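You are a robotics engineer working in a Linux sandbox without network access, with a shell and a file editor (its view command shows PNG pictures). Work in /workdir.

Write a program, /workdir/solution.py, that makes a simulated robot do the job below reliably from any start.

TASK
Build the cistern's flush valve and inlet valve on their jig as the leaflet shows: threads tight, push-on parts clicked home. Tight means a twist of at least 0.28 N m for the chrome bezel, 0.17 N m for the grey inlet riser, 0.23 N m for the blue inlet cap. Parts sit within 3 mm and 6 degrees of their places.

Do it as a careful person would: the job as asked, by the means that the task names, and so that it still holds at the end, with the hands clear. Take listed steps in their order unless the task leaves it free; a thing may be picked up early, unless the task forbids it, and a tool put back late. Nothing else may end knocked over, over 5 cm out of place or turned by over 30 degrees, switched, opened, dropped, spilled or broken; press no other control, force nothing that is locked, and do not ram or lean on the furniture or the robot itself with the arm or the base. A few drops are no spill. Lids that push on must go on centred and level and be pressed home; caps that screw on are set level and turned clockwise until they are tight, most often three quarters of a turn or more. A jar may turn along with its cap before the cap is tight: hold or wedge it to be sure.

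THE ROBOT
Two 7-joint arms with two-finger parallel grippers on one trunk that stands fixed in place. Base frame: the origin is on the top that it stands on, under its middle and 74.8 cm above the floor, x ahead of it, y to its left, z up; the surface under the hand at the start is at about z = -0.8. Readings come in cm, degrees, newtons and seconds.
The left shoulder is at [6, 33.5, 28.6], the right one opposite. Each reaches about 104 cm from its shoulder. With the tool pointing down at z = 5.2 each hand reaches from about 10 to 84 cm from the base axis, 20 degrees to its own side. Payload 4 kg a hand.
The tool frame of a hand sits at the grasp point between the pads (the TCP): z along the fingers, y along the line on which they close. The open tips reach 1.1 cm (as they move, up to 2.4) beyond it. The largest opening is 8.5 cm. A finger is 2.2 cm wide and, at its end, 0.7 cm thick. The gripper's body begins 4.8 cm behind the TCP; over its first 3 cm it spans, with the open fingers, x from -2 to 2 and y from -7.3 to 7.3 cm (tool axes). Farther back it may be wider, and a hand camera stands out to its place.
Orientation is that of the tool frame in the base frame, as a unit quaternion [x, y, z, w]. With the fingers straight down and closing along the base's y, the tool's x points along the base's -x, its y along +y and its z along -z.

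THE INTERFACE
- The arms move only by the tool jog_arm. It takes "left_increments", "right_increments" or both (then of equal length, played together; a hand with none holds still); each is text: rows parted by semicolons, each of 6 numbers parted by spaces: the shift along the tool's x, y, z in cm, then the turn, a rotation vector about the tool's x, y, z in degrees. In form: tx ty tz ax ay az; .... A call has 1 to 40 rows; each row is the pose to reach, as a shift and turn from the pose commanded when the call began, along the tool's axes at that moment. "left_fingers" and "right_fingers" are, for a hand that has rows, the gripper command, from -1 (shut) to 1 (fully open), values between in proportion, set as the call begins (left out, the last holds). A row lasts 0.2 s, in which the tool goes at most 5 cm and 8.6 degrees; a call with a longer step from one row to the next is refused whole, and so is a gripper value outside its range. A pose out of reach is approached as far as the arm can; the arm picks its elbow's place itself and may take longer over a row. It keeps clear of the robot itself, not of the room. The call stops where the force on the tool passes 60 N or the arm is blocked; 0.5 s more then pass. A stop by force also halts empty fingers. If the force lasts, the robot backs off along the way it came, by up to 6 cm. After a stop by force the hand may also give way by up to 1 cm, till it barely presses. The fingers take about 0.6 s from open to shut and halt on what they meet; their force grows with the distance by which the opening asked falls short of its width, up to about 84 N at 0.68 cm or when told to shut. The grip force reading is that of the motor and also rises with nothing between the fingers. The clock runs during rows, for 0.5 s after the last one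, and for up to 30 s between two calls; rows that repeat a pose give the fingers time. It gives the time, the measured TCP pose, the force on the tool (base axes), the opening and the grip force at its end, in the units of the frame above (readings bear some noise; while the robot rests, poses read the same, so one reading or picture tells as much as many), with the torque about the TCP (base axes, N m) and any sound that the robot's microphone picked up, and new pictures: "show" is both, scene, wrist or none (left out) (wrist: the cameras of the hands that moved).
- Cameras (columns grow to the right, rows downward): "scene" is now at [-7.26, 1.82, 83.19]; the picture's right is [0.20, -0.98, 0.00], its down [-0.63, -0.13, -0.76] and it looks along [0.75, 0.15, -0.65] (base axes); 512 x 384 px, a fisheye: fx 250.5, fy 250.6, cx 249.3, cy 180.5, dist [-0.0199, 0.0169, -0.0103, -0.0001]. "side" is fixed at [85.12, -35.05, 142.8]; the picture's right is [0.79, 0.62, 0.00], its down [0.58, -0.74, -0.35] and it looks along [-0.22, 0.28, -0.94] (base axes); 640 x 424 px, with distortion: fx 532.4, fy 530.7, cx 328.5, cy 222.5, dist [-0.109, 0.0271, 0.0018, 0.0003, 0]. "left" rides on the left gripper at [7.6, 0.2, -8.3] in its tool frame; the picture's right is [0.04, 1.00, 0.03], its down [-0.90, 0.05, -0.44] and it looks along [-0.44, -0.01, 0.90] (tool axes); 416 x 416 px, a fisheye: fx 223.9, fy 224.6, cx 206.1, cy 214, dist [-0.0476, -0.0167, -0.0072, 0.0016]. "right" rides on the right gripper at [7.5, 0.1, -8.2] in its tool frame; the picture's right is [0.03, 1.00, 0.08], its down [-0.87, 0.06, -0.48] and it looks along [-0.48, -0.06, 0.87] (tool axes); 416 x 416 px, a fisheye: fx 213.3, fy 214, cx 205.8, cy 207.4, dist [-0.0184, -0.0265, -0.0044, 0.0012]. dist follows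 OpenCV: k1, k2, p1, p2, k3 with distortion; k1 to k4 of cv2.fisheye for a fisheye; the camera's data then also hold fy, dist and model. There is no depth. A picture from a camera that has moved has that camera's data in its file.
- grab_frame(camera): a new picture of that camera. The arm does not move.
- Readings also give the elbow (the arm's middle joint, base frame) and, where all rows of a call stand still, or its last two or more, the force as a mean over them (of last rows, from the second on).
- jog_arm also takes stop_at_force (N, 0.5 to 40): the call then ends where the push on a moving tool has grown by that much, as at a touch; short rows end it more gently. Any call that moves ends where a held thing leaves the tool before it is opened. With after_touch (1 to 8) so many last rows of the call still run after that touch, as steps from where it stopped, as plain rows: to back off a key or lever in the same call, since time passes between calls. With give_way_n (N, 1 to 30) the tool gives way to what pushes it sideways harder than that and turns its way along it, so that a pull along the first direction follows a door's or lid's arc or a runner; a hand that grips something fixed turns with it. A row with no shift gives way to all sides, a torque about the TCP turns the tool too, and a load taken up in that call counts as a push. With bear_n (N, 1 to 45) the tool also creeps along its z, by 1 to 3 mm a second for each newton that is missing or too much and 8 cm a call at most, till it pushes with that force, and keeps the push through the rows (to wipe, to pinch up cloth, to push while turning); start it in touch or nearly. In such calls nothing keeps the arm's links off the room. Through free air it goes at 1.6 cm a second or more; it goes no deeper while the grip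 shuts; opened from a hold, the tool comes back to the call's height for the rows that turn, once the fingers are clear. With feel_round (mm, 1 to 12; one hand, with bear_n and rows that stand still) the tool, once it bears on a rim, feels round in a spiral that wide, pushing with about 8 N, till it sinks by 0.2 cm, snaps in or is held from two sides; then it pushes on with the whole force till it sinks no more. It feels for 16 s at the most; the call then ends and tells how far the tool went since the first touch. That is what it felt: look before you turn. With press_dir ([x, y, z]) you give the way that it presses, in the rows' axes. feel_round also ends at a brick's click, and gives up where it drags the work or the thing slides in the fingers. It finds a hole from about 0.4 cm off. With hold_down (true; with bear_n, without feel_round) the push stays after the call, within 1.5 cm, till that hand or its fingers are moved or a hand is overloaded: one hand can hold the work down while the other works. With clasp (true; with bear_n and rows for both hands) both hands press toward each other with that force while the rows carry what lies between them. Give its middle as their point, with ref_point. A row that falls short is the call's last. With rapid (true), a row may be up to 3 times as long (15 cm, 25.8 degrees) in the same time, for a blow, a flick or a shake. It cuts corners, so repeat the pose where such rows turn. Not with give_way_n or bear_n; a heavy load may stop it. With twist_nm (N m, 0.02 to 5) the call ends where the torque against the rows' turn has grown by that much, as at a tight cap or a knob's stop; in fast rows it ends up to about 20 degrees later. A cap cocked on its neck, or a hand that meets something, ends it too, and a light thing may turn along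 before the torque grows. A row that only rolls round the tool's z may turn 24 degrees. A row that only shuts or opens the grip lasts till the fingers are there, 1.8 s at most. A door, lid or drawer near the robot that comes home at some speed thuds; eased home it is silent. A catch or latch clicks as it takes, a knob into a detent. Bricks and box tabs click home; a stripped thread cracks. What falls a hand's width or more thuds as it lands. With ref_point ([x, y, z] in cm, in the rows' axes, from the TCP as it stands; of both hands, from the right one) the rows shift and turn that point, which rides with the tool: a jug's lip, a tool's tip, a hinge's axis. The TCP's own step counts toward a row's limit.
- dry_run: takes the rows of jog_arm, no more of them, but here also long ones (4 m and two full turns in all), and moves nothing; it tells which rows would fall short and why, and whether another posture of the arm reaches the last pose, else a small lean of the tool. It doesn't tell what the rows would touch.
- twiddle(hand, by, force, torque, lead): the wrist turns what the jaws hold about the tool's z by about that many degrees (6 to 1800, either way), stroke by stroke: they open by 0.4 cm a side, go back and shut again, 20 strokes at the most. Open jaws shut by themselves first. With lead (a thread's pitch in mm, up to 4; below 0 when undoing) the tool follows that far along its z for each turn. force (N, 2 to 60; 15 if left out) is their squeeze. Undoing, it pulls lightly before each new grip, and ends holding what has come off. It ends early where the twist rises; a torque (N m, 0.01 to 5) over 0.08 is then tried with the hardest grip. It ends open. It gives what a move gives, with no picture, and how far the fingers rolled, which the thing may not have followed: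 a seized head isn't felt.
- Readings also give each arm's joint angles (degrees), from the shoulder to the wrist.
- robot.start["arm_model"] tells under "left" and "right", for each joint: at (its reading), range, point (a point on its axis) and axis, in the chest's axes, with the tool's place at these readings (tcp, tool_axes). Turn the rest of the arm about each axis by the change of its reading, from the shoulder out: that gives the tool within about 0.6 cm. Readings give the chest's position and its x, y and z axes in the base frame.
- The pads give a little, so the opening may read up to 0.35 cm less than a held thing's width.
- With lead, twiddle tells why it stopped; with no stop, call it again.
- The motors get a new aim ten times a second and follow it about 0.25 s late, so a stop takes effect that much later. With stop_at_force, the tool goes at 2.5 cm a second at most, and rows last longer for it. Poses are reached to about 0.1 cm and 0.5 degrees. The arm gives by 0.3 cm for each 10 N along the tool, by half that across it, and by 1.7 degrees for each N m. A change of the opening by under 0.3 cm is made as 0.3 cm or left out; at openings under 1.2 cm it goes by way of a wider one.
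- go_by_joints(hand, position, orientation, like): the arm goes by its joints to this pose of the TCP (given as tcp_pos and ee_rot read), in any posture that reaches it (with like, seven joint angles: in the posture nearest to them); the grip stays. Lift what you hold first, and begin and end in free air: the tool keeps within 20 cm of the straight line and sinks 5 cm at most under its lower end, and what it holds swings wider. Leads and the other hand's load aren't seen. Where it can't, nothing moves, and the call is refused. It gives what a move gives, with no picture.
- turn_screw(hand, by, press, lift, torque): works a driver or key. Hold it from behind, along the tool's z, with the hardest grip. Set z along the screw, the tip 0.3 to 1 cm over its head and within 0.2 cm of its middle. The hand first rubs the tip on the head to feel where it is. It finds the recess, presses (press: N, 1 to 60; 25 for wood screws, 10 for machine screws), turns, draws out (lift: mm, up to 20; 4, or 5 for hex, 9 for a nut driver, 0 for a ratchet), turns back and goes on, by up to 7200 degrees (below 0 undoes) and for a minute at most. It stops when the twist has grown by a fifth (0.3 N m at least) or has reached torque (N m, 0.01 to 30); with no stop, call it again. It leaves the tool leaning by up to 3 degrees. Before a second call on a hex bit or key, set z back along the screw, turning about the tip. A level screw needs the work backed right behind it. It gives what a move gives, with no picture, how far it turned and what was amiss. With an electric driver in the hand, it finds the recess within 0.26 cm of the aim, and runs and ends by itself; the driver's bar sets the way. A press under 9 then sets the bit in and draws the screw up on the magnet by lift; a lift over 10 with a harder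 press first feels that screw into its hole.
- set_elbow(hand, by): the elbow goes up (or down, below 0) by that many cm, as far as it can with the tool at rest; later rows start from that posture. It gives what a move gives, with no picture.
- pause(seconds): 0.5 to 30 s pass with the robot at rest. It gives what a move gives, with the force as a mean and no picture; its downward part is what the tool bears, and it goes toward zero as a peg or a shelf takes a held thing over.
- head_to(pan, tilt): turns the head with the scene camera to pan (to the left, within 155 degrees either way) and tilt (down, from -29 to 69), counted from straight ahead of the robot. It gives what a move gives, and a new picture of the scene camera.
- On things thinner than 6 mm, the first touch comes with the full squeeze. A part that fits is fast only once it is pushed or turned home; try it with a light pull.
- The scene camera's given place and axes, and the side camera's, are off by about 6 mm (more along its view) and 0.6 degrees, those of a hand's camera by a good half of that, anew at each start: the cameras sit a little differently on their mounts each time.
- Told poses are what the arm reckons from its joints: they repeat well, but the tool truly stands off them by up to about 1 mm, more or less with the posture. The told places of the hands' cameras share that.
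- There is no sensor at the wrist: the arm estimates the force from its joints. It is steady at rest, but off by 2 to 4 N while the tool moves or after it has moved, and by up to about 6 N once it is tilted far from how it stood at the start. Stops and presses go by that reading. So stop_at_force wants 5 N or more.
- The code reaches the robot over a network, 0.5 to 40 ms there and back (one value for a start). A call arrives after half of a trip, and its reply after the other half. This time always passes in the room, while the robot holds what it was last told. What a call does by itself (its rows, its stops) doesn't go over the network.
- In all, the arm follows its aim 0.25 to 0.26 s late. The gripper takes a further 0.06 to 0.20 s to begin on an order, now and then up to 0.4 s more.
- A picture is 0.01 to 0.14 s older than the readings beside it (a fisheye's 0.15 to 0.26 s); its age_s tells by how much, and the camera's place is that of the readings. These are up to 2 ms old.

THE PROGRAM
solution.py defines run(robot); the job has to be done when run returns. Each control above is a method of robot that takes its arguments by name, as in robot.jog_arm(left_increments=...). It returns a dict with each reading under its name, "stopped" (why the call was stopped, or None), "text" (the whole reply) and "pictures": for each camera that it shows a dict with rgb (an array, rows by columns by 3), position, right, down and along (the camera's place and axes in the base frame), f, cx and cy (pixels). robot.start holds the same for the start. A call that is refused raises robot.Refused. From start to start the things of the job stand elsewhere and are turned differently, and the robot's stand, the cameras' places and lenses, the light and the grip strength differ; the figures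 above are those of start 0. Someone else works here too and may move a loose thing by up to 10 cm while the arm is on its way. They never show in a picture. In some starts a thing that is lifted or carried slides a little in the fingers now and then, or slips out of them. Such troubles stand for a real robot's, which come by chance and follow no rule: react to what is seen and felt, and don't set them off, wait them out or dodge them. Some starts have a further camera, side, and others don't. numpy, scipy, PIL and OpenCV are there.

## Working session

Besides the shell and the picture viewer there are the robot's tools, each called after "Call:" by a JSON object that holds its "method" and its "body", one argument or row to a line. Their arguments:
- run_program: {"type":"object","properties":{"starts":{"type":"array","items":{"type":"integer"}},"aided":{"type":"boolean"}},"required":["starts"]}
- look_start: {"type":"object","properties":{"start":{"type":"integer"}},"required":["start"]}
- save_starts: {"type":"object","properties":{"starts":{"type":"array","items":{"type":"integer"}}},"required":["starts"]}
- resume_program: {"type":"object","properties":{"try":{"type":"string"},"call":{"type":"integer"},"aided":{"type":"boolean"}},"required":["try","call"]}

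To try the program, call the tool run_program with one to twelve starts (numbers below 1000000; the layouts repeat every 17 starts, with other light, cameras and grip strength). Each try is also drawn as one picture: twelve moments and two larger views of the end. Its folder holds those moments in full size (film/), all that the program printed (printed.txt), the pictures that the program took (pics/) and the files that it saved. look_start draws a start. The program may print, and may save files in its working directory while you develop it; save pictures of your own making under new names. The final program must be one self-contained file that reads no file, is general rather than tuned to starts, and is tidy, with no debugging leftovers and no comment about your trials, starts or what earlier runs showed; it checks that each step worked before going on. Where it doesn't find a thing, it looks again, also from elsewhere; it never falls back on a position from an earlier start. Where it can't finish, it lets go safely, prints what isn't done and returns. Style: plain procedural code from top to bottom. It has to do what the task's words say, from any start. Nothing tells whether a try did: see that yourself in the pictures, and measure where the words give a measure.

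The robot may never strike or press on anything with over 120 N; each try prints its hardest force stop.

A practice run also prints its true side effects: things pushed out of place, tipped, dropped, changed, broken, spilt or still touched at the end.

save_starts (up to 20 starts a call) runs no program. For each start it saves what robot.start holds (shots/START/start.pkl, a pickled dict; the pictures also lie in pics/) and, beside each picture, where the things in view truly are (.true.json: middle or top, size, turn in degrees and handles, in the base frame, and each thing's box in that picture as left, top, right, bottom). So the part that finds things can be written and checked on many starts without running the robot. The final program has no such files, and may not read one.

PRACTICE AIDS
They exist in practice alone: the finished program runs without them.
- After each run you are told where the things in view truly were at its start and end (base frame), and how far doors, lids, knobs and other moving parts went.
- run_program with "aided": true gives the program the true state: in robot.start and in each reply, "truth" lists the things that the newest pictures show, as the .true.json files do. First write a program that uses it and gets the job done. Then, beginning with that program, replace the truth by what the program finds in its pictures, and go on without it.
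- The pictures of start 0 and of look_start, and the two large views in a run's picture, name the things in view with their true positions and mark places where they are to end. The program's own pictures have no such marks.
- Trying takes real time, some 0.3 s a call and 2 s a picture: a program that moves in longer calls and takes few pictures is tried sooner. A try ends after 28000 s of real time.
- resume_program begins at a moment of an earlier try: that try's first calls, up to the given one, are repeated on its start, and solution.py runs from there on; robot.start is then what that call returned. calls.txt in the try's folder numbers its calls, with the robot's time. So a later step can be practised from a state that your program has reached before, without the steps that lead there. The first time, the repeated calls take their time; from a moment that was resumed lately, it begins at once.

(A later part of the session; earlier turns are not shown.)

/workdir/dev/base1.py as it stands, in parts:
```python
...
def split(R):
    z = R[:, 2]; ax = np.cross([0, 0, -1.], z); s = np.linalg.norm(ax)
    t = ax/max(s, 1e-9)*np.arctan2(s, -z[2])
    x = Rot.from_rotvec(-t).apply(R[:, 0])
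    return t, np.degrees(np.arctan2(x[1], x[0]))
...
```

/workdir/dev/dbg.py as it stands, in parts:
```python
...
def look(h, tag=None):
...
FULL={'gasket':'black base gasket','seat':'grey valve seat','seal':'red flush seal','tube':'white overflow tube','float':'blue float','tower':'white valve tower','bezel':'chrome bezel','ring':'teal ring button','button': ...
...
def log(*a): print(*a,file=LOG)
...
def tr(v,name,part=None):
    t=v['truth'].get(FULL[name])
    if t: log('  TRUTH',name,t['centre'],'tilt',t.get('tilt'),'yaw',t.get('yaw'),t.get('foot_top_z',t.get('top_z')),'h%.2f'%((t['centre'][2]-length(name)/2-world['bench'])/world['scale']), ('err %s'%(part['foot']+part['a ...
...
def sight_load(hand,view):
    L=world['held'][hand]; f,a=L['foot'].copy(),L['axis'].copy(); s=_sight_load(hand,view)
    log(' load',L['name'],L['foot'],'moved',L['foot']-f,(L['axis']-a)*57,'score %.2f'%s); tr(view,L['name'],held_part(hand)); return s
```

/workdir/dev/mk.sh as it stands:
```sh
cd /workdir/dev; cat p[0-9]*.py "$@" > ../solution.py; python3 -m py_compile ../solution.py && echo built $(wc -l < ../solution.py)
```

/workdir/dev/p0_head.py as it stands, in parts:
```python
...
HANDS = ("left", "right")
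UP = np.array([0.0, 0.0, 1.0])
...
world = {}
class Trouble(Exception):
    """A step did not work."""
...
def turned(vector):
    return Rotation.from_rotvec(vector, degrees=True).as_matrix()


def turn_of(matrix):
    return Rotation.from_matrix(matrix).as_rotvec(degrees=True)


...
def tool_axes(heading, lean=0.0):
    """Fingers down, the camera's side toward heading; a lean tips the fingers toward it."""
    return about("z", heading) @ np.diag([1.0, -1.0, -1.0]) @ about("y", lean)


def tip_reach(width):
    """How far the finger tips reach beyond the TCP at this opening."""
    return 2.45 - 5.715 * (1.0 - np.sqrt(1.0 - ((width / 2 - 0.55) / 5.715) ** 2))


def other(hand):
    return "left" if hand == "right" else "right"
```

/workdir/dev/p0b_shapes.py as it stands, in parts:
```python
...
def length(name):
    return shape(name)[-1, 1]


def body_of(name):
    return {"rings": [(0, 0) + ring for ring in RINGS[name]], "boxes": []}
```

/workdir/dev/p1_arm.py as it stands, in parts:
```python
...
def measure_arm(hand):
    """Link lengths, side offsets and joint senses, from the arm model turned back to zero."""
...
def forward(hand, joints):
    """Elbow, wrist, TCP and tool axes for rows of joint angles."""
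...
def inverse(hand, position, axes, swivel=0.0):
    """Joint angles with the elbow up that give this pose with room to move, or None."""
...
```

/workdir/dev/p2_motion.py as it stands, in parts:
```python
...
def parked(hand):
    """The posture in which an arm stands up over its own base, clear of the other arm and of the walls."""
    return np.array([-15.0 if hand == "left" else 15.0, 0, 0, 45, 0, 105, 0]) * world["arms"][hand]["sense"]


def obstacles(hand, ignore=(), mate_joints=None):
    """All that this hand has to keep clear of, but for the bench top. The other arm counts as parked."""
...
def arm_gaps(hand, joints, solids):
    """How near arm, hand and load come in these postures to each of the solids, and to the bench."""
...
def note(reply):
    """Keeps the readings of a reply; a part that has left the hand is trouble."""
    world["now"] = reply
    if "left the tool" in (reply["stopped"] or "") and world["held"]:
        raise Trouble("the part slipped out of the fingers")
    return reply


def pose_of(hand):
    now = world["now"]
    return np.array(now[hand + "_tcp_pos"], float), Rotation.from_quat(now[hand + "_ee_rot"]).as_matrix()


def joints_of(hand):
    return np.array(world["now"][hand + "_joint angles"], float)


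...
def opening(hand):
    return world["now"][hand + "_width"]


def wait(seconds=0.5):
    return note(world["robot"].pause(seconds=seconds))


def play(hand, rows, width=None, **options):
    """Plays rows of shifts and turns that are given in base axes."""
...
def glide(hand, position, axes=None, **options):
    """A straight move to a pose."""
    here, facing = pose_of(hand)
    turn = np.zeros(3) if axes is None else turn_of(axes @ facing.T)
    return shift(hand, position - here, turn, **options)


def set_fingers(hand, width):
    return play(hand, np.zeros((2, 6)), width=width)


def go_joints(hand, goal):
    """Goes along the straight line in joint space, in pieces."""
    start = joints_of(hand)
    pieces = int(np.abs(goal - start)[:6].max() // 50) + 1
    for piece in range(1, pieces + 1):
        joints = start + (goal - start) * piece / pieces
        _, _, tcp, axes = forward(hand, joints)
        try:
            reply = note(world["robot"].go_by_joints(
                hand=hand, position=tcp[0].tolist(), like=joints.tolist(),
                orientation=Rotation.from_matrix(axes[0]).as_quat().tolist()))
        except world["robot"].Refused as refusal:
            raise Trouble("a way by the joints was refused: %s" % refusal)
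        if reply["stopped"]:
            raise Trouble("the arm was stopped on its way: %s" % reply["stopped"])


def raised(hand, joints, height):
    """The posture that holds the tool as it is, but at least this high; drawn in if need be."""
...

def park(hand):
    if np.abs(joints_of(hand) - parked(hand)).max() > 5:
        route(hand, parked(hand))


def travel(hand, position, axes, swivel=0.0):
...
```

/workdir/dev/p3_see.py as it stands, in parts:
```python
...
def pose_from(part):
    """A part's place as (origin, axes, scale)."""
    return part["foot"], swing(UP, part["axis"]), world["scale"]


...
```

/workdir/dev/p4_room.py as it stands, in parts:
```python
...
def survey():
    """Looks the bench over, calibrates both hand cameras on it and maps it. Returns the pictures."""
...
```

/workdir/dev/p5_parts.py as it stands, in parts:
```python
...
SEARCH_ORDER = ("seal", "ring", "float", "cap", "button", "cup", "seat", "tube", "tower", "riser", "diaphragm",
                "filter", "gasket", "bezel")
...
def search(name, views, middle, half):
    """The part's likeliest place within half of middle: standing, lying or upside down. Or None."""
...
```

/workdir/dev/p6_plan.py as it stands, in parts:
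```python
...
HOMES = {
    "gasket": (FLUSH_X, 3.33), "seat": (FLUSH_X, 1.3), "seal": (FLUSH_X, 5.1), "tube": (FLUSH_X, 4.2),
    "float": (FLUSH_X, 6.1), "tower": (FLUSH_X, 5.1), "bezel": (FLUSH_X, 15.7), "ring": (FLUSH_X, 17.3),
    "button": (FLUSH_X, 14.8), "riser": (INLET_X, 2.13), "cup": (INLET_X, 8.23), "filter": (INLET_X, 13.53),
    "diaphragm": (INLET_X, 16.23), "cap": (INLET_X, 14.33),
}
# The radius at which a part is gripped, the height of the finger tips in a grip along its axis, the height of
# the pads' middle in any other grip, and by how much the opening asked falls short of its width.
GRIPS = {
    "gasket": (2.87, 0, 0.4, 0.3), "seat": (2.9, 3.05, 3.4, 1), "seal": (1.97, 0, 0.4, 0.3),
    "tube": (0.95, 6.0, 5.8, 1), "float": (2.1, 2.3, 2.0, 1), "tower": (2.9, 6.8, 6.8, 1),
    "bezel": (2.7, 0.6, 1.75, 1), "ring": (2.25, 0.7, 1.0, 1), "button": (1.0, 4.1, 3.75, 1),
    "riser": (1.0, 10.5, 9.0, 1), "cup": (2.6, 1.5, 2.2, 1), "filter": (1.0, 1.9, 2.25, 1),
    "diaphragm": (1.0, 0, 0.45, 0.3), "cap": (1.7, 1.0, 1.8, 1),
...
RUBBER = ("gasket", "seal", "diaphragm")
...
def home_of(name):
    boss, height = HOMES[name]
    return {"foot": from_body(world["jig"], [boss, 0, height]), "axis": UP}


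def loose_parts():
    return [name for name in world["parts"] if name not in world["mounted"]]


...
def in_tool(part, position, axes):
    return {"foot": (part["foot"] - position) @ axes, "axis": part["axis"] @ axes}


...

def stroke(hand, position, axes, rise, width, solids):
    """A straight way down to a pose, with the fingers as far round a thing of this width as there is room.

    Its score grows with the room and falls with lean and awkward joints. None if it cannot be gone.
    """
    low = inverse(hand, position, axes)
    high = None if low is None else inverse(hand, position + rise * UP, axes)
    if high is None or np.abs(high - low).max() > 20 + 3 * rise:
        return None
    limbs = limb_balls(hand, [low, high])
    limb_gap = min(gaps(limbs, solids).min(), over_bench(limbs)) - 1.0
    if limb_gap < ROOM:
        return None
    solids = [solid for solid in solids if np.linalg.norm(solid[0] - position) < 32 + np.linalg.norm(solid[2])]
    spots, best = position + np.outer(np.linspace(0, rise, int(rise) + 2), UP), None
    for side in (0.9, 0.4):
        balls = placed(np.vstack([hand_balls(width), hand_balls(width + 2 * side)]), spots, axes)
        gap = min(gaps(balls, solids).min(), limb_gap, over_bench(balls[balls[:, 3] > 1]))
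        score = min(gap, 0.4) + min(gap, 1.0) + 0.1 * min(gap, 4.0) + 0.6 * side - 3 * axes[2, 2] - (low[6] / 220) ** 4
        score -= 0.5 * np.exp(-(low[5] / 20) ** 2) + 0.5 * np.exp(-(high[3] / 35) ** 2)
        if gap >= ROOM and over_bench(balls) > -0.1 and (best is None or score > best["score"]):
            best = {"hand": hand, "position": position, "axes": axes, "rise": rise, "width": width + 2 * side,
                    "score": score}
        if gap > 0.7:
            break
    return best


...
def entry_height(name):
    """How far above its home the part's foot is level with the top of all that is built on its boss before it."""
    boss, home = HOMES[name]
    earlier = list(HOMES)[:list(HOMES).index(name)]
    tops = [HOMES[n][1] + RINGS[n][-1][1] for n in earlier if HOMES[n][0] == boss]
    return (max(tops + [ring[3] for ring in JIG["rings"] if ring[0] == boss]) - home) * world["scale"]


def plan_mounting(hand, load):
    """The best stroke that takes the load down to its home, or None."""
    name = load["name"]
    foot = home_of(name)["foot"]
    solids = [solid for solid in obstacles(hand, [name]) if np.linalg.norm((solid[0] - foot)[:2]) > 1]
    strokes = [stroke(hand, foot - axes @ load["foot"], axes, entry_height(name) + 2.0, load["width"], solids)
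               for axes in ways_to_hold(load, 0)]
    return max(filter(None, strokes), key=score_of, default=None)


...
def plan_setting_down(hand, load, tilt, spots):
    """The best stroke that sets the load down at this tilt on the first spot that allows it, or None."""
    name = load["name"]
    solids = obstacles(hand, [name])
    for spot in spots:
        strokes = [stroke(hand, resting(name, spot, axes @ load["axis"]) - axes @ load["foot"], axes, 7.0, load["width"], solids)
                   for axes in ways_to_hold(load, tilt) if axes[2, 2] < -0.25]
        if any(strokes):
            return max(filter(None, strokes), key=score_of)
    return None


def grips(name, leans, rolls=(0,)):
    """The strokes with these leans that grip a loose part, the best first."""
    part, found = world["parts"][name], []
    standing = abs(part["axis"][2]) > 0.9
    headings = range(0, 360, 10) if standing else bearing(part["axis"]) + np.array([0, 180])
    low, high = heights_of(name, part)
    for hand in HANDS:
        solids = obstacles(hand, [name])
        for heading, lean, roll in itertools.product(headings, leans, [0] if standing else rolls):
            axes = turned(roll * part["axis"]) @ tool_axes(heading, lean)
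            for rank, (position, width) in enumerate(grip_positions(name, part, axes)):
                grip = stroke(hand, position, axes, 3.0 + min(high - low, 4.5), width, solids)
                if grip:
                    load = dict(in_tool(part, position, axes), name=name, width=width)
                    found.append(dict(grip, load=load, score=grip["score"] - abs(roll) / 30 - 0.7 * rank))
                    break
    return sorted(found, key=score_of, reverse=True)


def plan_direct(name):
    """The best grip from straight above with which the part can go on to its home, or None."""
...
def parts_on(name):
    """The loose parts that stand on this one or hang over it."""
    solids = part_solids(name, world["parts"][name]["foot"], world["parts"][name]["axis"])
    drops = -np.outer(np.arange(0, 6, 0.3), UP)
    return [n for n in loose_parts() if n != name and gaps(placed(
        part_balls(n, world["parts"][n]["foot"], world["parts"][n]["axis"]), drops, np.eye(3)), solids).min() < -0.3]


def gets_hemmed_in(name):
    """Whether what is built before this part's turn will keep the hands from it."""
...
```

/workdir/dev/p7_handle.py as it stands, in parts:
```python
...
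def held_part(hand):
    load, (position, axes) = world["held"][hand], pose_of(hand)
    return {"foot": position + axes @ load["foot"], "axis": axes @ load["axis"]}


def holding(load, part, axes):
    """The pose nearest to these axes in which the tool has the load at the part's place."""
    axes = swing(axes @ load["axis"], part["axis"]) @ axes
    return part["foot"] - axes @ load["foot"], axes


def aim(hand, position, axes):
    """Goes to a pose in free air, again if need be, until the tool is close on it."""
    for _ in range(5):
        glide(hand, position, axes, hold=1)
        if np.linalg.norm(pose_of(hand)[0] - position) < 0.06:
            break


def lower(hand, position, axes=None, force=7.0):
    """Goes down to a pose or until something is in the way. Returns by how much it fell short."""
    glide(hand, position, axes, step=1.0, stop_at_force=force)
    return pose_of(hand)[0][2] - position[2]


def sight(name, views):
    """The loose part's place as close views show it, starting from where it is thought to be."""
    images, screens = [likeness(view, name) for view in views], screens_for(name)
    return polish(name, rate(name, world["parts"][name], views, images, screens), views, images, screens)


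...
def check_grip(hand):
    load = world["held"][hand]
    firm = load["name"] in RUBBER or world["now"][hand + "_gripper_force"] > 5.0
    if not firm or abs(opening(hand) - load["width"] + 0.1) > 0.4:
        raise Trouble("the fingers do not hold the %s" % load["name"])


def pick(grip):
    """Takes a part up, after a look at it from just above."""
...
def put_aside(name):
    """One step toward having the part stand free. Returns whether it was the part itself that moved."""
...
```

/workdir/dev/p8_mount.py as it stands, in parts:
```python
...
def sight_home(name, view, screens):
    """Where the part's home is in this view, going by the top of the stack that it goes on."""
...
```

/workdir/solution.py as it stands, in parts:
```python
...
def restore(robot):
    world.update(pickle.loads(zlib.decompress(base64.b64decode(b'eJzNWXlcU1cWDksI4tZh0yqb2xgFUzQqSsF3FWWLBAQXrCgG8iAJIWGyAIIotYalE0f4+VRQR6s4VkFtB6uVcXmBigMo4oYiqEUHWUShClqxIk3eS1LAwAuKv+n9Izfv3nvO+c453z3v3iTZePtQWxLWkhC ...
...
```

View /tmp/l1.png

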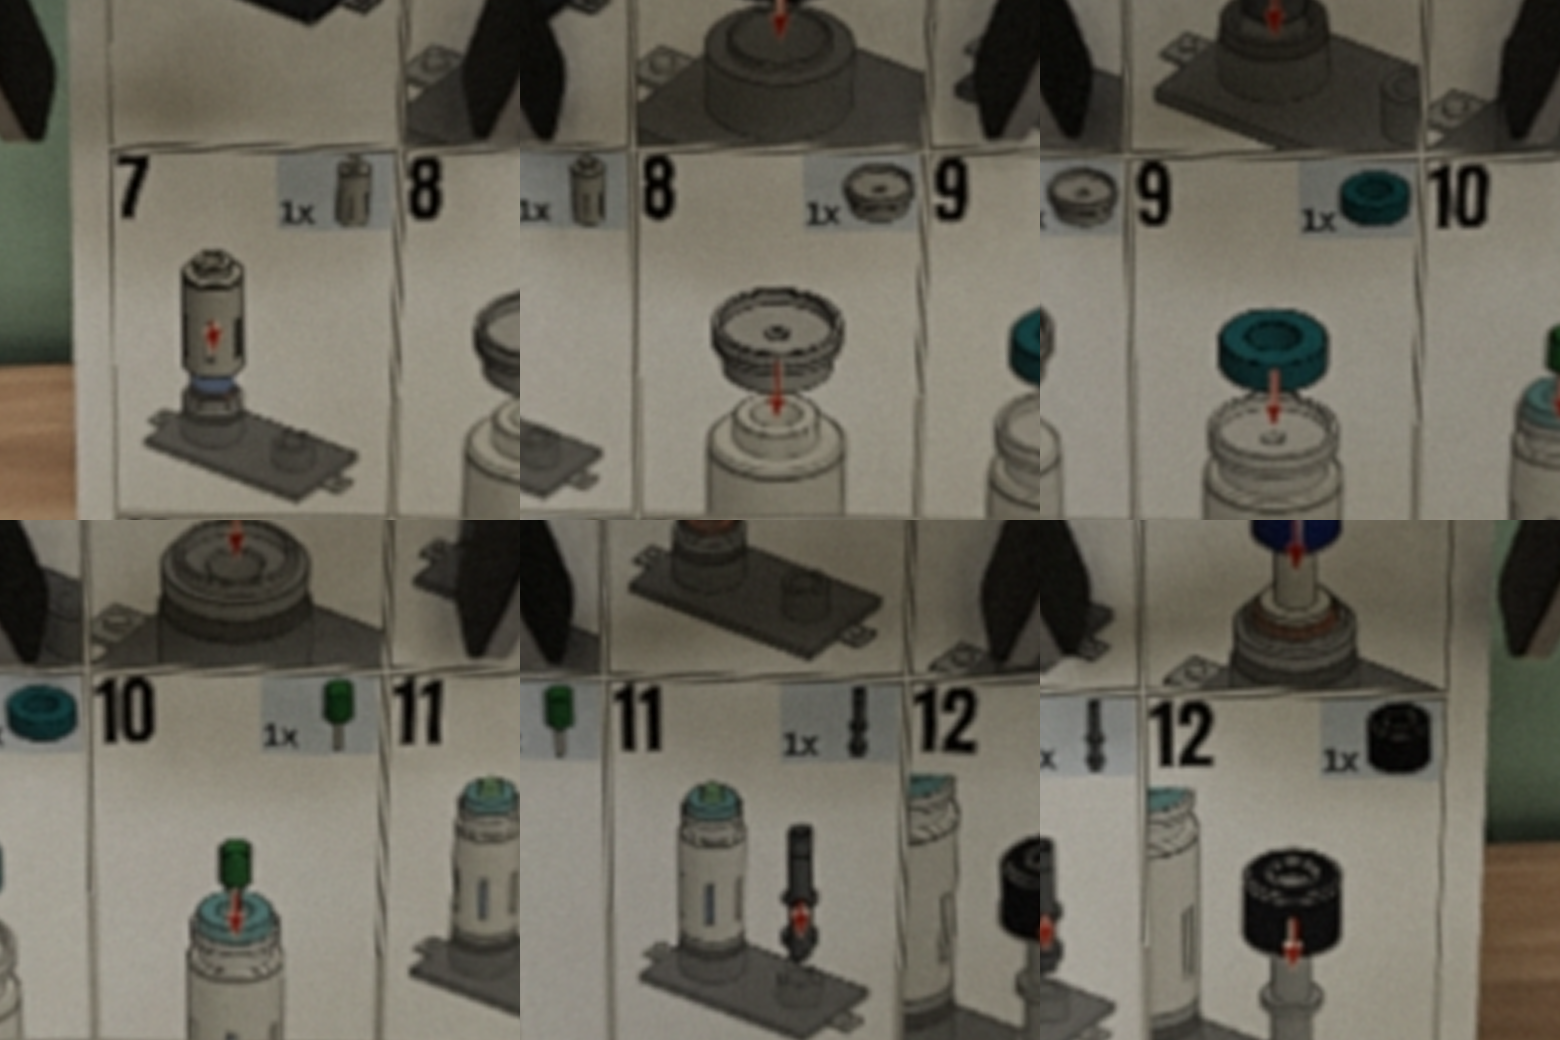

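```bash
cd /workdir/dev; cat > ed.py <<'E'
def sub(f,a,b,n=1):
    s=open(f).read(); assert s.count(a)>=1,(f,a[:60]); assert n!=1 or s.count(a)==1,('many',f,a[:60]); open(f,'w').write(s.replace(a,b))
def fn(f,name,new):
    import re
    s=open(f).read(); m=re.search(r'^def %s\(.*?(?=^\S|\Z)'%name,s[:],re.S|re.M); i=s.index('def %s('%name) if s.startswith('def %s('%name) else s.index('\ndef %s('%name)+1
    m=re.search(r'^\S',s[i+1:].split('\n',1)[1],re.M); j=len(s) if not m else i+1+len(s[i+1:].split('\n',1)[0])+1+m.start()
    open(f,'w').write(s[:i]+(new.strip('\n')+'\n\n\n' if new else '')+s[j:])
E
python3 - <<'E'
from ed import *
fn('p2_motion.py','go_joints','''
def trace(hand, goal):
    """Leads the tool by rows along the way that it takes on the straight line in joint space."""
    start = joints_of(hand)
    _, _, spots, frames = forward(hand, np.linspace(start, goal, int(np.abs(goal - start).sum() / 4) + 2)[1:])
    for first in range(0, len(spots), 40):
        here, facing = pose_of(hand)
        reply = play(hand, np.c_[spots[first:first + 40] - here, turn_of(frames[first:first + 40] @ facing.T)], rapid=True)
        if reply["stopped"]:
            break
    return reply


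def go_joints(hand, goal):
    """Goes along the straight line in joint space, in pieces."""
    start = joints_of(hand)
    pieces = int((np.abs(goal - start) / [50, 50, 50, 50, 50, 50, 140]).max()) + 1
    for joints in np.linspace(start, goal, pieces + 1)[1:]:
        _, _, tcp, axes = forward(hand, joints)
        try:
            reply = note(world["robot"].go_by_joints(
                hand=hand, position=tcp[0].tolist(), like=joints.tolist(),
                orientation=Rotation.from_matrix(axes[0]).as_quat().tolist()))
        except world["robot"].Refused:
            reply = trace(hand, joints)
        if reply["stopped"]:
            raise Trouble("the arm was stopped on its way: %s" % reply["stopped"])
''')
fn('p2_motion.py','route','''
def ways_between(hand, start, goal):
    """Lists of postures from start to goal: higher and higher, then also by way of the open middle."""
    ways = [[start, raised(hand, start, height), raised(hand, goal, height), goal]
            for height in (-10, 12, 18, 24, 30, 36, 42, 50)]
    side = np.sign(world["arms"][hand]["shoulder"][1])
    middles = [inverse(hand, np.array([x, side * y, z]), tool_axes(0)) for x, y, z in ((42, 0, 40), (32, 8, 28))]
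    ways += [way[:2] + [np.r_[middle[:6], (start[6] + goal[6]) / 2]] + way[2:]
             for middle in middles if middle is not None for way in ways]
    return [way for way in ways if all(stop is not None for stop in way)]


def route(hand, goal):
    """Takes the arm to a posture by the first way that stays clear of everything known."""
    start = joints_of(hand)
    solids = obstacles(hand, mate_joints=joints_of(other(hand)))
    wanted = np.minimum(2.5, arm_gaps(hand, [start, goal], solids) - 0.25)
    least_lack, best_way = np.inf, None
    for way in ways_between(hand, start, goal):
        samples = np.vstack([np.linspace(a, b, int(np.abs(b - a).max() / 2.0) + 2) for a, b in zip(way, way[1:])])
        room = arm_gaps(hand, samples, solids)
        if np.all(room >= np.minimum(wanted, 0.6)) and (wanted - room).max() < least_lack:
            least_lack, best_way = (wanted - room).max(), way
        if least_lack <= 0:
            break
    if best_way is None:
        raise Trouble("there is no clear way for the %s arm" % hand)
    for a, b in zip(best_way, best_way[1:]):
        if np.abs(b - a).max() > 0.2:
            go_joints(hand, b)
''')
fn('p2_motion.py','park','''
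def park(hand):
    if np.abs(joints_of(hand) - parked(hand)).max() > 12:
        route(hand, parked(hand))
''')
sub('p6_plan.py','"gasket": (2.87, 0, 0.4, 0.3)','"gasket": (1.6, 0, 0.4, 0)')
sub('p6_plan.py','''falls short of its width.
''','''falls short of its width.
# The limp gasket is not squeezed, but taken from within on the backs of the opening fingers.
''')
sub('p6_plan.py','def stroke(hand, position, axes, rise, width, solids):','def stroke(hand, position, axes, rise, load, solids):')
sub('p6_plan.py','as far round a thing of this width as','as far off the load as')
sub('p6_plan.py','''    for side in (0.9, 0.4):''','''    width = load["width"]
    for side in (-0.85,) if load["name"] == "gasket" else (0.9, 0.4):''')
sub('p6_plan.py','2.0, load["width"], solids)','2.0, load, solids)')
sub('p6_plan.py','7.0, load["width"], solids)','7.0, load, solids)')
sub('p6_plan.py','''                grip = stroke(hand, position, axes, 3.0 + min(high - low, 4.5), width, solids)
                if grip:
                    load = dict(in_tool(part, position, axes), name=name, width=width)
''','''                load = dict(in_tool(part, position, axes), name=name, width=width)
                grip = stroke(hand, position, axes, 3.0 + min(high - low, 4.5), load, solids)
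                if grip:
''')
sub('p7_handle.py','''    aim(hand, position, axes)
    set_fingers(hand, load["width"] - GRIPS[name][3])
''','''    if name in RUBBER and part["axis"] @ axes[:, 2] < -0.999:
        part["foot"][2] = feel_ground(hand, position - 0.6 * UP, axes)
        position[2] = part["foot"][2] + tip_reach(load["width"] - GRIPS[name][3]) - 0.06 * (name == "gasket")
    aim(hand, position, axes)
    set_fingers(hand, load["width"] - GRIPS[name][3])
''')
sub('p7_handle.py','''def sight(name, views):''','''def feel_ground(hand, lowest, axes):
    """Goes down until the finger tips touch. Returns the height of what they touch."""
    lower(hand, lowest, axes, 6.0)
    wait()
    return pose_of(hand)[0][2] - tip_reach(opening(hand))


def sight(name, views):''')
E
sed -n '/STEP gasket/,/STEP tube/p' ../runs/015_start14/log.txt | cut -c1-170 | tail -n 62; head -n 3 ../runs/018_start14/log.txt
```

```text
   wait<look<mount_part t304 l [44.14 -7.46  7.53]  F [-1.3  1.2 -1.7] Tz-0.12 w 7.51 0.1  
  TRUTH seat [44.2, -7.6, 2.8] tilt 0 yaw 70.0 [0.7, 5.0] h1.53 
   set_fingers<mount_part t305 l [44.14 -7.46  7.53]  F [-1.3  1.2 -1.7] Tz-0.12 w 3.71 0.2  
   glide<lower<mount_part t306 l [44.18 -7.48  7.26]  F [-0.7  0.5  0.5] Tz-0.01 w 3.71 0.4 2 (left hand): the force on the tool changed by as much as was asked; the c 
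   mount_part<_run_code t308 l [44.18 -7.49  7.24]  F [-3.2  3.4 10.3] Tz-0.01 w 3.77 1.7  
   mount_part<_run_code t310 l [44.17 -7.51  7.22]  F [-5.9  6.3 20.3] Tz-0.01 w 3.8 3.9  
   mount_part<_run_code t312 l [44.18 -7.51  7.18]  F [-8.8  8.4 31.7] Tz-0.01 w 3.8 6.4  
   mount_part<_run_code t313 l [44.13 -7.44  7.1 ]  F [-11.3  14.1  44.5] Tz-0.02 w 3.71 12.0  HEARD snap
   glide<mount_part t314 l [44.22 -7.55  7.53]  F [ 1.  -0.3 -2. ] Tz-0.16 w 3.57 0.1 2 (left hand): the held thing left the tool; the commanded pose is now the  
   set_fingers<mount_part t316 l [44.22 -7.54  7.52]  F [-0.7  1.6 -1.6] Tz-0.15 w 6.0 0.0  
   wait<look<mount_part t317 l [44.22 -7.54  7.51]  F [-0.7  1.6 -1.5] Tz-0.16 w 6.0 0.1  
  TRUTH seat [44.2, -7.6, 2.7] tilt 0 yaw 70.0 [0.5, 4.9] h1.43 
RESULT seat stop 0.14 [] b10 0.13 b18 0.12 b26 0.12 [] h1.53 touch 0.22 p10 0.20 p20 0.18 p32 0.14 p45 0.06 h1.43 ['snap']
STEP seal
   set_fingers<pick t318 r [ 42.37 -23.19  66.08]  F [-0.3  0.8 -2. ] Tz-0.28 w 5.71 0.1  
   go_joints<route<park<trave t320 l [54.21  4.45 39.43]  F [-0.5  0.5 -0.7] Tz0.08 w 6.0 0.0  
   go_joints<route<park<trave t323 l [42.36 23.19 66.09]  F [-1.4 -0.5 -2. ] Tz0.17 w 6.0 0.0  
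   go_joints<route<travel<pic t325 r [54.32 -5.85 37.49]  F [-0.4 -0.4 -0.6] Tz-0.04 w 5.71 0.1  
   go_joints<route<travel<pic t327 r [43.24  2.95  5.04]  F [-0.3  0.6 -0.2] Tz0.10 w 5.71 0.1  
   wait<look<pick t328 r [43.26  2.96  5.1 ]  F [-0.3  0.6  0. ] Tz0.10 w 5.71 0.1  
 sight seal [-0.03 -0.02  0.01] [0. 0. 1.] score 0.87
  TRUTH seal [43.2, 2.9, -0.4] tilt None yaw None 0.0 h0.13 err [ 0.01  0.04 -0.11]
   glide<pick t329 r [43.16  2.93  3.11]  F [-0.3  0.4  0.5] Tz-0.05 w 5.71 0.1  
   glide<lower<pick t330 r [43.23  2.94  1.4 ]  F [-1.2  0.5 -0.1] Tz0.08 w 5.71 0.1  
   glide<aim<pick t331 r [43.23  2.95  1.43]  F [-0.8 -0.2 -0.4] Tz-0.07 w 5.71 0.0  
   set_fingers<pick t333 r [43.24  2.95  1.53]  F [ 0.5 -1.9  2.6] Tz-0.13 w 3.65 0.9  
   wait<look<pick t334 r [43.23  2.96  1.53]  F [ 0.8 -1.7  2.7] Tz-0.12 w 3.65 1.2  
 load seal [-0.02 -0.01  2.38] moved [ 0.01 -0.01 -0.  ] [ 0.09 -0.    0.  ] score 0.80
  TRUTH seal [43.2, 2.9, -0.4] tilt None yaw None 0.0 h0.13 err [ 0.01  0.06 -0.11]
   pick t335 r [43.18  2.98  5.13]  F [-0.1 -0.4 -2.7] Tz-0.15 w 3.65 0.4  
   go_joints<route<travel<mou t336 r [43.21  2.95 12.07]  F [ 0.5  0.7 -2.3] Tz-0.19 w 3.65 0.2  
   go_joints<route<travel<mou t338 r [44.31 -7.51 12.03]  F [-0.4  1.3 -0.6] Tz-0.26 w 3.65 0.2  
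   go_joints<route<travel<mou t339 r [44.32 -7.5  10.1 ]  F [-0.6 -0.4  0.3] Tz0.03 w 3.65 0.1  
   wait<look<mount_part t340 r [44.32 -7.48 10.15]  F [-0.6 -0.4  0.4] Tz0.03 w 3.65 0.7  
 load seal [ 0.04 -0.01  2.38] moved [ 0.06 -0.    0.  ] [ 0.01 -0.01  0.  ] score 0.70
  TRUTH seal [44.2, -7.4, 8.2] tilt None yaw None 8.6 h8.86 err [ 0.12 -0.03 -0.09]
 home seal [-0.01 -0.04 -0.  ] 0.5512718018004742
   glide<aim<mount_part t341 r [44.17 -7.59  7.44] d[-0.09 -0.01  0.91] F [-1.5 -0.7  0.9] Tz-0.01 w 3.65 0.6  
   glide<aim<mount_part t342 r [44.3  -7.57  7.58] d[0.04 0.01 1.05] F [-1.6 -0.2 -0.8] Tz-0.01 w 3.65 0.4  
   glide<aim<mount_part t343 r [44.3  -7.58  7.47] d[ 0.04 -0.    0.94] F [-1.2  0.1 -0.5] Tz-0.10 w 3.65 0.3  
   glide<aim<mount_part t344 r [44.22 -7.58  7.59] d[-0.04  0.02  1.06] F [ 0.9  0.3 -1.2] Tz-0.03 w 3.65 0.4  
   glide<aim<mount_part t345 r [44.26 -7.58  7.48] d[-0.   -0.    0.95] F [ 0.6 -0.1 -1.1] Tz-0.13 w 3.65 0.3  
   glide<lower<mount_part t346 r [44.26 -7.59  7.18] d[-0.   -0.01  0.65] F [0.1 0.6 1.2] Tz0.01 w 3.6 0.1 2 (right hand): the force on the tool changed by as much as was
   wait<mount_part<_run_code t347 r [44.26 -7.59  7.19] d[-0.   -0.01  0.66] F [0.  0.7 0.9] Tz-0.01 w 3.6 0.1  
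   wait<look<mount_part t348 r [44.27 -7.59  7.18] d[ 0.01 -0.01  0.65] F [0.2 0.5 0.9] Tz0.02 w 3.6 0.0  
  TRUTH seal [44.2, -7.6, 5.2] tilt None yaw None 5.6 h5.82 err [ 0.07  0.06 -0.06]
   set_fingers<mount_part t349 r [44.27 -7.59  7.18]  F [0.9 0.5 0.1] Tz-0.02 w 5.71 0.2  
   glide<mount_part t350 r [44.24 -7.54  9.35]  F [-0.4  0.3 -1.2] Tz-0.26 w 5.71 0.1  
   wait<look<mount_part t351 r [44.23 -7.54  9.28]  F [-0.4  0.3 -0.9] Tz-0.28 w 5.71 0.0  
  TRUTH seal [44.2, -7.6, 4.7] tilt None yaw None 5.0 h5.31 
   set_fingers<mount_part t352 r [44.23 -7.54  9.28]  F [-0.2  0.4 -1. ] Tz-0.28 w 2.2 0.1  
   glide<lower<mount_part t354 r [44.33 -7.53  7.44]  F [-0.3  0.1  2. ] Tz-0.11 w 2.2 0.6 3 (right hand): the force on the tool changed by as much as was asked; the  
   mount_part<_run_code t356 r [44.38 -7.47  7.39]  F [0.  0.  9.1] Tz-0.16 w 2.23 1.0  
   mount_part<_run_code t358 r [44.51 -7.38  7.32]  F [-1.  -0.2 19.8] Tz-0.05 w 2.23 0.8  
   mount_part<_run_code t360 r [44.76 -7.17  7.23]  F [-2.5  0.  28.6] Tz0.00 w 2.2 2.8  
   mount_part<_run_code t362 r [44.84 -7.22  7.17]  F [-6.9 -3.1 44.6] Tz-0.09 w 2.23 6.7  
   glide<mount_part t363 r [43.79 -7.8   7.89]  F [-0.7 -0.3 -2.4] Tz-0.24 w 2.15 0.1 2 (right hand): the held thing left the tool; the commanded pose is now the 
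   set_fingers<mount_part t364 r [43.8  -7.8   7.89]  F [-0.5 -0.5 -2.3] Tz-0.21 w 6.03 0.0  
   wait<look<mount_part t365 r [43.8  -7.8   7.89]  F [-0.6 -0.4 -2.2] Tz-0.24 w 6.03 0.0  
  TRUTH seal [44.5, -7.3, 4.6] tilt None yaw None 5.1 h5.21 
RESULT seal stop 0.65 [] [] h5.31 touch 0.18 p10 0.13 p20 0.06 p32 -0.03 p45 -0.09 h5.21 []
STEP tube
   glide<lower t230 l [ 34.39 -23.57   0.71]  F [-1.2  1.   0.8] Tz0.10 w 7.45 0.3 5 (left hand): the force on the tool changed by as much as was asked; the c 
   wait<_run_code<_run_module t232 l [ 34.4  -23.59   0.71]  F [-1.2  0.6  0.1] Tz0.10 w 7.45 0.4  
   glide t232 l [ 34.44 -23.5    4.85]  F [-0.3  0.7 -1.1] Tz-0.12 w 7.45 0.0  
```

```bash
cd /workdir/dev; python3 - <<'E'
from ed import *
fn('p2_motion.py','shift','''
def shift(hand, by, turn=(0, 0, 0), step=3.0, hold=0, **options):
    """A straight move, in rows of at most step cm, with so many still rows at its end.

    Empty fingers that come off what they pressed on are stopped as if they had lost it, and go on.
    """
    count = int(np.clip(np.ceil(max(np.linalg.norm(by) / step, np.linalg.norm(turn) / 6.0)), 1, 40 - hold))
    share = np.r_[np.arange(1, count + 1) / count, np.ones(hold)]
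    here, facing = pose_of(hand)
    reply = play(hand, np.outer(share, np.r_[by, turn]), **options)
    if "left the tool" in (reply["stopped"] or ""):
        reply = glide(hand, here + by, turned(turn) @ facing, step=step, hold=hold, **options)
    return reply
''')
E
cat > e7.py <<'E'
PRESS={'seat':3.8,'tower':2.1,'ring':2.5,'button':0,'cup':3.0,'filter':0.8,'diaphragm':0}
def H(hand,name):
    v=look(hand); tr(v,name); t=v['truth'].get(FULL[name])
    return ['h%.2f/%s'%((t['centre'][2]-length(name)/2-world['bench'])/world['scale'],t.get('tilt'))] if t else []
def snapped(): return world['sounds'] and 'snap' in str(world['sounds'][-1])
def mount_part(hand):
    load=world['held'][hand]; name=load['name']; down=plan_mounting(hand,load); world['sounds']=[]
    travel(hand,down['position']+(down['rise']+1)*UP,down['axes'])
    v=look(hand); sight_load(hand,v); check_grip(hand)
    home=sight_home(name,v,[(body_of(name),pose_from(held_part(hand)))]); world['goal']=home['foot']
    log(' home',name,home['foot']-home_of(name)['foot'],home['score'])
    position,axes=holding(load,home,down['axes'])
    aim(hand,position+(entry_height(name)+0.6)*UP,axes)
    short=lower(hand,position-0.4*UP,axes,6)-0.4; wait(); o=[name,'stop %.2f'%short]
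    v=look(hand); tr(v,name,held_part(hand))
    for k in range(2):
      if short>min(0.9,entry_height(name)-0.2) and name not in RUBBER:
        r=play(hand,np.zeros((3,6)),bear_n=8,feel_round=3); log(r['text'][:400]); o+=['feel %.2f'%(pose_of(hand)[0][2]-position[2])]
        short=pose_of(hand)[0][2]-position[2]
    if short>1.3: raise Trouble('stuck high '+str(o))
    if name in('bezel','riser','cap'):
        play(hand,np.zeros((6,6)),bear_n=6); part=held_part(hand); world['held'].clear()
        for k in range(2):
            r=note(world['robot'].twiddle(hand=hand,by=900,force=20,torque={'bezel':.36,'riser':.23,'cap':.30}[name],lead=3)); log(r['text'][:500]); log({k:v for k,v in r.items() if not any(w in k for w in ('left','right','chest','head','pictures','text','truth','clock','taken')) and v})
            o+=['tw %.2f'%(pose_of(hand)[0][2]-position[2])]+H(hand,name)
    else:
        if name in PRESS and name not in RUBBER:
          for f in (10,18,26):
            if snapped(): break
            play(hand,np.zeros((6,6)),bear_n=f); o+=['b%d %.2f'%(f,pose_of(hand)[0][2]-position[2])]
        world['held'].clear()
        if name=='gasket': shift(hand,0.15*UP)
    set_fingers(hand,down['width']); top=home['foot']+length(name)*UP
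    shift(hand,(max(top[2],home['foot'][2]+entry_height(name))+4.5-pose_of(hand)[0][2])*UP); o+=H(hand,name)
    if name in PRESS and not snapped():
        pw=PRESS[name]*world['scale']; set_fingers(hand,pw); z=top+tip_reach(pw)*UP; glide(hand,np.r_[z[:2],pose_of(hand)[0][2]]); lower(hand,z-0.6*UP,None,6); o+=['touch %.2f'%(pose_of(hand)[0][2]-z[2])]
        for f in (15,30,45):
            play(hand,np.zeros((6,6)),bear_n=f); o+=['p%d %.2f'%(f,pose_of(hand)[0][2]-z[2])]
            if snapped(): break
        glide(hand,np.r_[top[:2],max(top[2],home['foot'][2]+entry_height(name))+5.5]); set_fingers(hand,6); o+=H(hand,name)
    log('RESULT',*o,world['sounds']); world['parts'][name]=home_of(name); world['mounted'].append(name); del world['goal']
def build():
    try:
        for n in loose_parts():
            while gets_hemmed_in(n): world['step']=n; put_aside(n)
        for n in HOMES:
            if n in world['mounted']: continue
            world['step']=n; log('STEP',n)
            for k in range(4):
                g=None if parts_on(n) else plan_direct(n)
                if g: break
                put_aside(n)
            pick(g); mount_part(g['hand'])
    except Trouble as e:
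        print('TROUBLE',world['step'],e); log('TROUBLE',e); look(world['lasthand'])
def run(robot):
    if 'restore' in globals():
        restore(robot); return build()
    world.update(robot=robot, now=robot.start, held={}, parts={}, mounted=[], bench=-0.4, scale=0.97, mounts={h:np.zeros(6) for h in HANDS})
    world['arms']={h:measure_arm(h) for h in HANDS}
    V=survey()
    for n in SEARCH_ORDER: world['parts'][n]=search(n,V,world['jig'][0],55)
    log('SURVEY',world['mounts'],world['bench'],world['scale'],{n:round(p['score'],2) for n,p in world['parts'].items()})
    build()
E
sh mk.sh dbg.py e7.py
```

```text
built 1663
```

Call:
{"method": "run_program", "body": {
  "starts": [1,3,14],
  "aided": true
}}

```text
start 1: the program ran to its end; ended at 295 s after 147 calls; force stops 0; side effects: none; picture: runs/019_start1/film.png
truly, at the start (base frame, cm): black base gasket middle [38.3, -13.7, -0.4]; red flush seal middle [16.2, 26.5, -0.4]; white overflow tube middle [21.9, 10.9, 4.1], turned -35.0 degrees; blue float middle [30.4, 25.8, 0.9], turned -93.0 degrees; green centre button middle [43.8, 1.0, 1.5], turned 151.0 degrees; black float cup middle [17.2, -6.6, 1.1], turned 90.0 degrees; yellow inlet filter middle [26.2, -32.0, 0.7], turned 76.0 degrees; orange diaphragm middle [25.0, -20.6, -0.4], turned 47.0 degrees; grey valve seat middle [45.3, 28.1, 1.3], turned -49.0 degrees; white valve tower middle [28.5, 41.2, 1.9], turned -47.0 degrees; chrome bezel middle [45.4, 39.2, 0.2], turned 86.0 degrees; teal ring button middle [32.1, -22.1, -0.1], turned 90.0 degrees; grey inlet riser middle [42.4, -27.4, 7.2], turned -86.0 degrees; blue inlet cap middle [13.8, -18.6, 0.7], turned 144.0 degrees; leaflet middle [60.0, -12.4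, 12.9], turned -90.0 degrees
truly, at the end (base frame, cm): black base gasket middle [30.9, -2.5, 2.9]; red flush seal middle [16.2, 26.5, -0.4]; white overflow tube middle [21.9, 10.9, 4.1], turned -35.0 degrees; blue float middle [30.4, 25.8, 0.9], turned -93.0 degrees; green centre button middle [43.8, 1.0, 1.5], turned 151.0 degrees; black float cup middle [17.2, -6.6, 1.1], turned 90.0 degrees; yellow inlet filter middle [26.2, -32.0, 0.7], turned 76.0 degrees; orange diaphragm middle [25.0, -20.6, -0.4], turned 47.0 degrees; grey valve seat middle [45.4, 27.4, 1.3], turned -46.0 degrees; white valve tower middle [28.5, 41.2, 1.9], turned -47.0 degrees; chrome bezel middle [45.4, 39.2, 0.2], turned 86.0 degrees; teal ring button middle [32.1, -22.1, -0.1], turned 90.0 degrees; grey inlet riser middle [42.4, -27.4, 7.2], turned -86.0 degrees; blue inlet cap middle [13.8, -18.6, 0.7], turned 144.0 degrees; leaflet middle [60.0, -12.4, 12.9], turned -90.0 degrees
TROUBLE seat the part slipped out of the fingers

start 3: the program ran to its end; ended at 725 s after 389 calls; force stops 0; side effects: the hand isn't clear of cw full button; picture: runs/019_start3/film.png
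truly, at the start (base frame, cm): black base gasket middle [17.8, -11.6, 0.1]; red flush seal middle [45.9, -4.0, 0.1]; white overflow tube middle [25.3, -14.4, 4.8], turned -117.0 degrees; blue float middle [58.7, 18.3, 1.5], turned 134.0 degrees; green centre button middle [30.0, -9.8, 2.9], turned 168.0 degrees; black float cup middle [23.6, 31.7, 1.7], turned -77.0 degrees; yellow inlet filter middle [53.5, -32.0, 1.3], turned -53.0 degrees; orange diaphragm middle [23.0, -16.4, 0.1], turned 75.0 degrees; grey valve seat middle [20.0, -1.5, 1.9], turned -162.0 degrees; white valve tower middle [43.0, 37.1, 2.6], turned -46.0 degrees; chrome bezel middle [25.2, 4.9, 0.8], turned -18.0 degrees; teal ring button middle [13.2, 8.8, 0.4], turned 30.0 degrees; grey inlet riser middle [44.3, -29.3, 8.2], turned -90.0 degrees; blue inlet cap middle [47.1, -45.8, 1.3], turned 73.0 degrees; leaflet middle [59.7, -7.6, 12.2], turned -95.0 degrees
truly, at the end (base frame, cm): black base gasket middle [34.0, -2.8, 3.4]; red flush seal middle [33.8, -2.7, 5.1]; white overflow tube middle [33.8, -2.8, 9.1], turned -40.0 degrees; blue float middle [33.8, -2.8, 7.7], turned 38.0 degrees; green centre button middle [30.0, -9.8, 2.9], turned 168.0 degrees; black float cup middle [23.6, 31.7, 1.7], turned -77.0 degrees; yellow inlet filter middle [53.5, -32.0, 1.3], turned -53.0 degrees; orange diaphragm middle [23.0, -16.4, 0.1], turned 75.0 degrees; grey valve seat middle [33.7, -2.8, 3.2], turned -127.0 degrees; white valve tower middle [33.7, -2.8, 10.6], turned -170.0 degrees; chrome bezel middle [33.7, -2.8, 16.7], turned -116.0 degrees; teal ring button middle [8.2, 6.2, 0.4], turned 31.0 degrees; grey inlet riser middle [44.3, -29.3, 8.2], turned -90.0 degrees; blue inlet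 cap middle [47.1, -45.8, 1.3], turned 73.0 degrees
TROUBLE ring the fingers do not hold the ring

start 14: the program ran to its end; ended at 895 s after 469 calls; force stops 0; side effects: cw half button is still touched; picture: runs/019_start14/film.png
truly, at the start (base frame, cm): black base gasket middle [34.3, -23.6, -0.4]; red flush seal middle [43.2, 2.9, -0.4]; white overflow tube middle [18.8, -6.7, 4.4], turned 127.0 degrees; blue float middle [10.4, -4.7, 1.0], turned 142.0 degrees; green centre button middle [37.3, -0.9, 1.7], turned -136.0 degrees; black float cup middle [45.6, -16.8, 1.2], turned -84.0 degrees; yellow inlet filter middle [55.0, -26.8, 0.9], turned -84.0 degrees; orange diaphragm middle [53.1, -19.3, -0.3], turned 73.0 degrees; grey valve seat middle [38.9, -15.1, 1.4], turned 115.0 degrees; white valve tower middle [19.5, 19.3, 2.1], turned -179.0 degrees; chrome bezel middle [17.9, 0.5, 0.3], turned -16.0 degrees; teal ring button middle [60.2, -15.9, 0.0], turned -101.0 degrees; grey inlet riser middle [72.4, -4.0, 7.7], turned -14.0 degrees; blue inlet cap middle [67.8, -17.0, 0.9], turned -9.0 degrees; leaflet middle [62.6, 17.8, 11.6], turned -18.0 degrees
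truly, at the end (base frame, cm): black base gasket middle [44.1, -7.7, 3.0]; red flush seal middle [44.1, -7.8, 4.9]; white overflow tube middle [44.0, -7.8, 8.5], turned 162.0 degrees; blue float middle [44.1, -7.8, 8.0], turned -45.0 degrees; green centre button middle [45.0, -7.5, 19.0], turned 150.0 degrees; black float cup middle [45.6, -16.8, 1.2], turned -84.0 degrees; yellow inlet filter middle [55.0, -26.8, 0.9], turned -84.0 degrees; orange diaphragm middle [53.1, -19.3, -0.3], turned 73.0 degrees; grey valve seat middle [44.2, -7.6, 2.7], turned 69.0 degrees; white valve tower middle [44.4, -7.6, 10.1], turned -110.0 degrees; chrome bezel middle [44.7, -7.6, 16.1], turned 103.0 degrees; teal ring button middle [44.8, -7.6, 17.4], turned -37.0 degrees; grey inlet riser middle [72.4, -4.0, 7.7], turned -14.0 degrees; blue inlet cap middle [67.8, -17.0, 0.9], turned -9.0 degrees; leaflet middle [62.6, 17.8, 11.6], turned -18.0 degrees
TROUBLE button stuck high ['button', 'stop 4.28', 'feel 2.75', 'feel 2.70']
```

```bash
cd /workdir/runs; grep -h RESULT 019_start*/log.txt; tail -n 14 019_start1/log.txt | cut -c1-200; echo; tail -n 12 019_start3/log.txt | cut -c1-200
```

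```text
RESULT gasket stop 0.13 h3.66/None []
RESULT gasket stop 0.10 h3.55/None []
RESULT seat stop 0.15 b10 0.13 b18 0.12 b26 0.12 h1.50/0 touch 0.17 p15 0.14 p30 0.11 p45 0.02 h1.39/0 ['snap']
RESULT seal stop 0.68 h5.28/None []
RESULT tube stop 0.10 h4.39/0 []
RESULT float stop 7.97 feel 0.31 h7.18/4 []
RESULT tower stop 4.93 feel 0.52 b10 0.51 b18 0.48 b26 0.47 h5.31/0 touch 0.28 p15 0.22 p30 0.08 h5.42/4 ['snap', 'pop']
RESULT bezel stop 1.21 feel 1.12 feel 0.95 tw 0.42 h16.11/0 tw 0.48 h16.21/1 h16.21/1 []
RESULT ring stop 0.93 feel 0.44 feel 0.46 b10 0.45 b18 0.40 b26 0.35 h17.89/1 touch 0.69 p15 0.51 p30 0.40 p45 0.39 h17.89/3 ['snap']
RESULT gasket stop 0.18 h3.55/None []
RESULT seat stop 3.04 feel 0.21 b10 0.18 b18 0.14 b26 0.12 h1.50/0 touch 0.16 p15 0.12 p30 0.01 h1.39/0 ['snap']
RESULT seal stop 0.67 h5.17/None []
RESULT tube stop 0.11 h4.36/0 []
RESULT float stop 8.07 feel 8.03 feel -0.27 h6.34/0 []
RESULT tower stop 0.21 b10 0.19 b18 0.17 b26 0.07 h5.17/0 ['snap']
RESULT bezel stop 0.87 feel 0.38 tw 0.34 h16.04/0 tw 0.46 h16.14/0 h16.14/0 ['pop']
   go_joints<route<travel<pic t284 l [45.19 28.07 11.12]  F [-0.7 -1.   2.4] Tz-0.05 w 7.23 0.0  
   wait<look<pick<build t285 l [45.21 28.04 11.12]  F [-0.7 -1.   2.4] Tz-0.06 w 7.23 0.1  
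 sight seat [ 0.02 -0.02 -0.  ] [0. 0. 1.] score 0.72
  TRUTH seat [45.3, 28.1, 1.3] tilt 0 yaw -49.0 [-0.8, 3.3] h0.09 err [-0.01 -0.03 -0.09]
   glide<pick<build t286 l [45.28 28.14  9.15]  F [-1.7 -0.6  2.2] Tz0.20 w 7.23 0.0  
   glide<lower<pick t289 l [45.3  28.01  4.02]  F [-0.7 -0.4  2.5] Tz0.04 w 7.23 0.0  
   glide<aim<pick t290 l [45.34 28.08  4.04]  F [-0.1 -0.1  2.2] Tz0.00 w 7.23 0.0  
   set_fingers<pick<build t291 l [45.34 28.08  4.05]  F [-0.1 -0.1  2.3] Tz0.01 w 5.31 56.6  
   wait<look<pick<build t292 l [45.34 28.08  4.05]  F [-0.1 -0.1  2.2] Tz0.02 w 5.31 56.3  
 load seat [-0.07  0.03  4.89] moved [-0.01  0.03  0.  ] [ 0.14 -0.02  0.  ] score 0.74
  TRUTH seat [45.3, 28.1, 1.3] tilt 0 yaw -49.0 [-0.8, 3.3] h0.09 err [ 0.01 -0.08 -0.09]
   pick<build t294 l [45.27 28.14 10.07]  F [-0.6  0.3  0. ] Tz-0.08 w 4.19 0.0 5 (left hand): the held thing left the tool; the commanded pose is now the  
TROUBLE the part slipped out of the fingers
   wait<look<build t295 l [45.27 28.14 10.07]  F [-0.3  0.2  0.2] Tz-0.08 w 4.52 0.1  

   wait<look<pick<build t718 r [13.21  8.79  7.05]  F [ 0.6 -0.6  2.8] Tz-0.03 w 6.31 0.0  
 sight ring [0.08 0.1  0.  ] [0. 0. 1.] score 0.89
  TRUTH ring [13.2, 8.8, 0.4] tilt 0 yaw 30.0 [-0.3, 1.2] h0.01 err [ 0.08  0.11 -0.01]
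   glide<pick<build t719 r [13.24  8.9   5.02]  F [-0.5 -0.4  2.5] Tz0.09 w 6.31 0.1  
   glide<lower<pick t721 r [13.32  8.89  2.5 ]  F [-0.7  0.   3.4] Tz-0.05 w 6.31 0.1  
   glide<aim<pick t722 r [13.28  8.94  2.49]  F [-0.9 -0.2  2.6] Tz0.01 w 6.31 0.1  
   set_fingers<pick<build t723 r [13.28  8.94  2.49]  F [-0.9 -0.2  2.7] Tz0.02 w 3.52 0.1  
   wait<look<pick<build t724 r [13.28  8.94  2.49]  F [-0.9 -0.1  2.6] Tz0.03 w 3.52 0.1  
 load ring [-0.03 -0.    2.84] moved [-0.01 -0.   -0.  ] [ 0.  0. -0.] score 0.18
  TRUTH ring [8.2, 6.2, 0.4] tilt 0 yaw 31.0 [-0.3, 1.2] h0.01 err [ 5.08  2.71 -0.01]
TROUBLE the fingers do not hold the ring
   wait<look<build t725 r [13.28  8.94  2.49]  F [-0.9 -0.3  2.7] Tz0.00 w 3.52 0.0  
```

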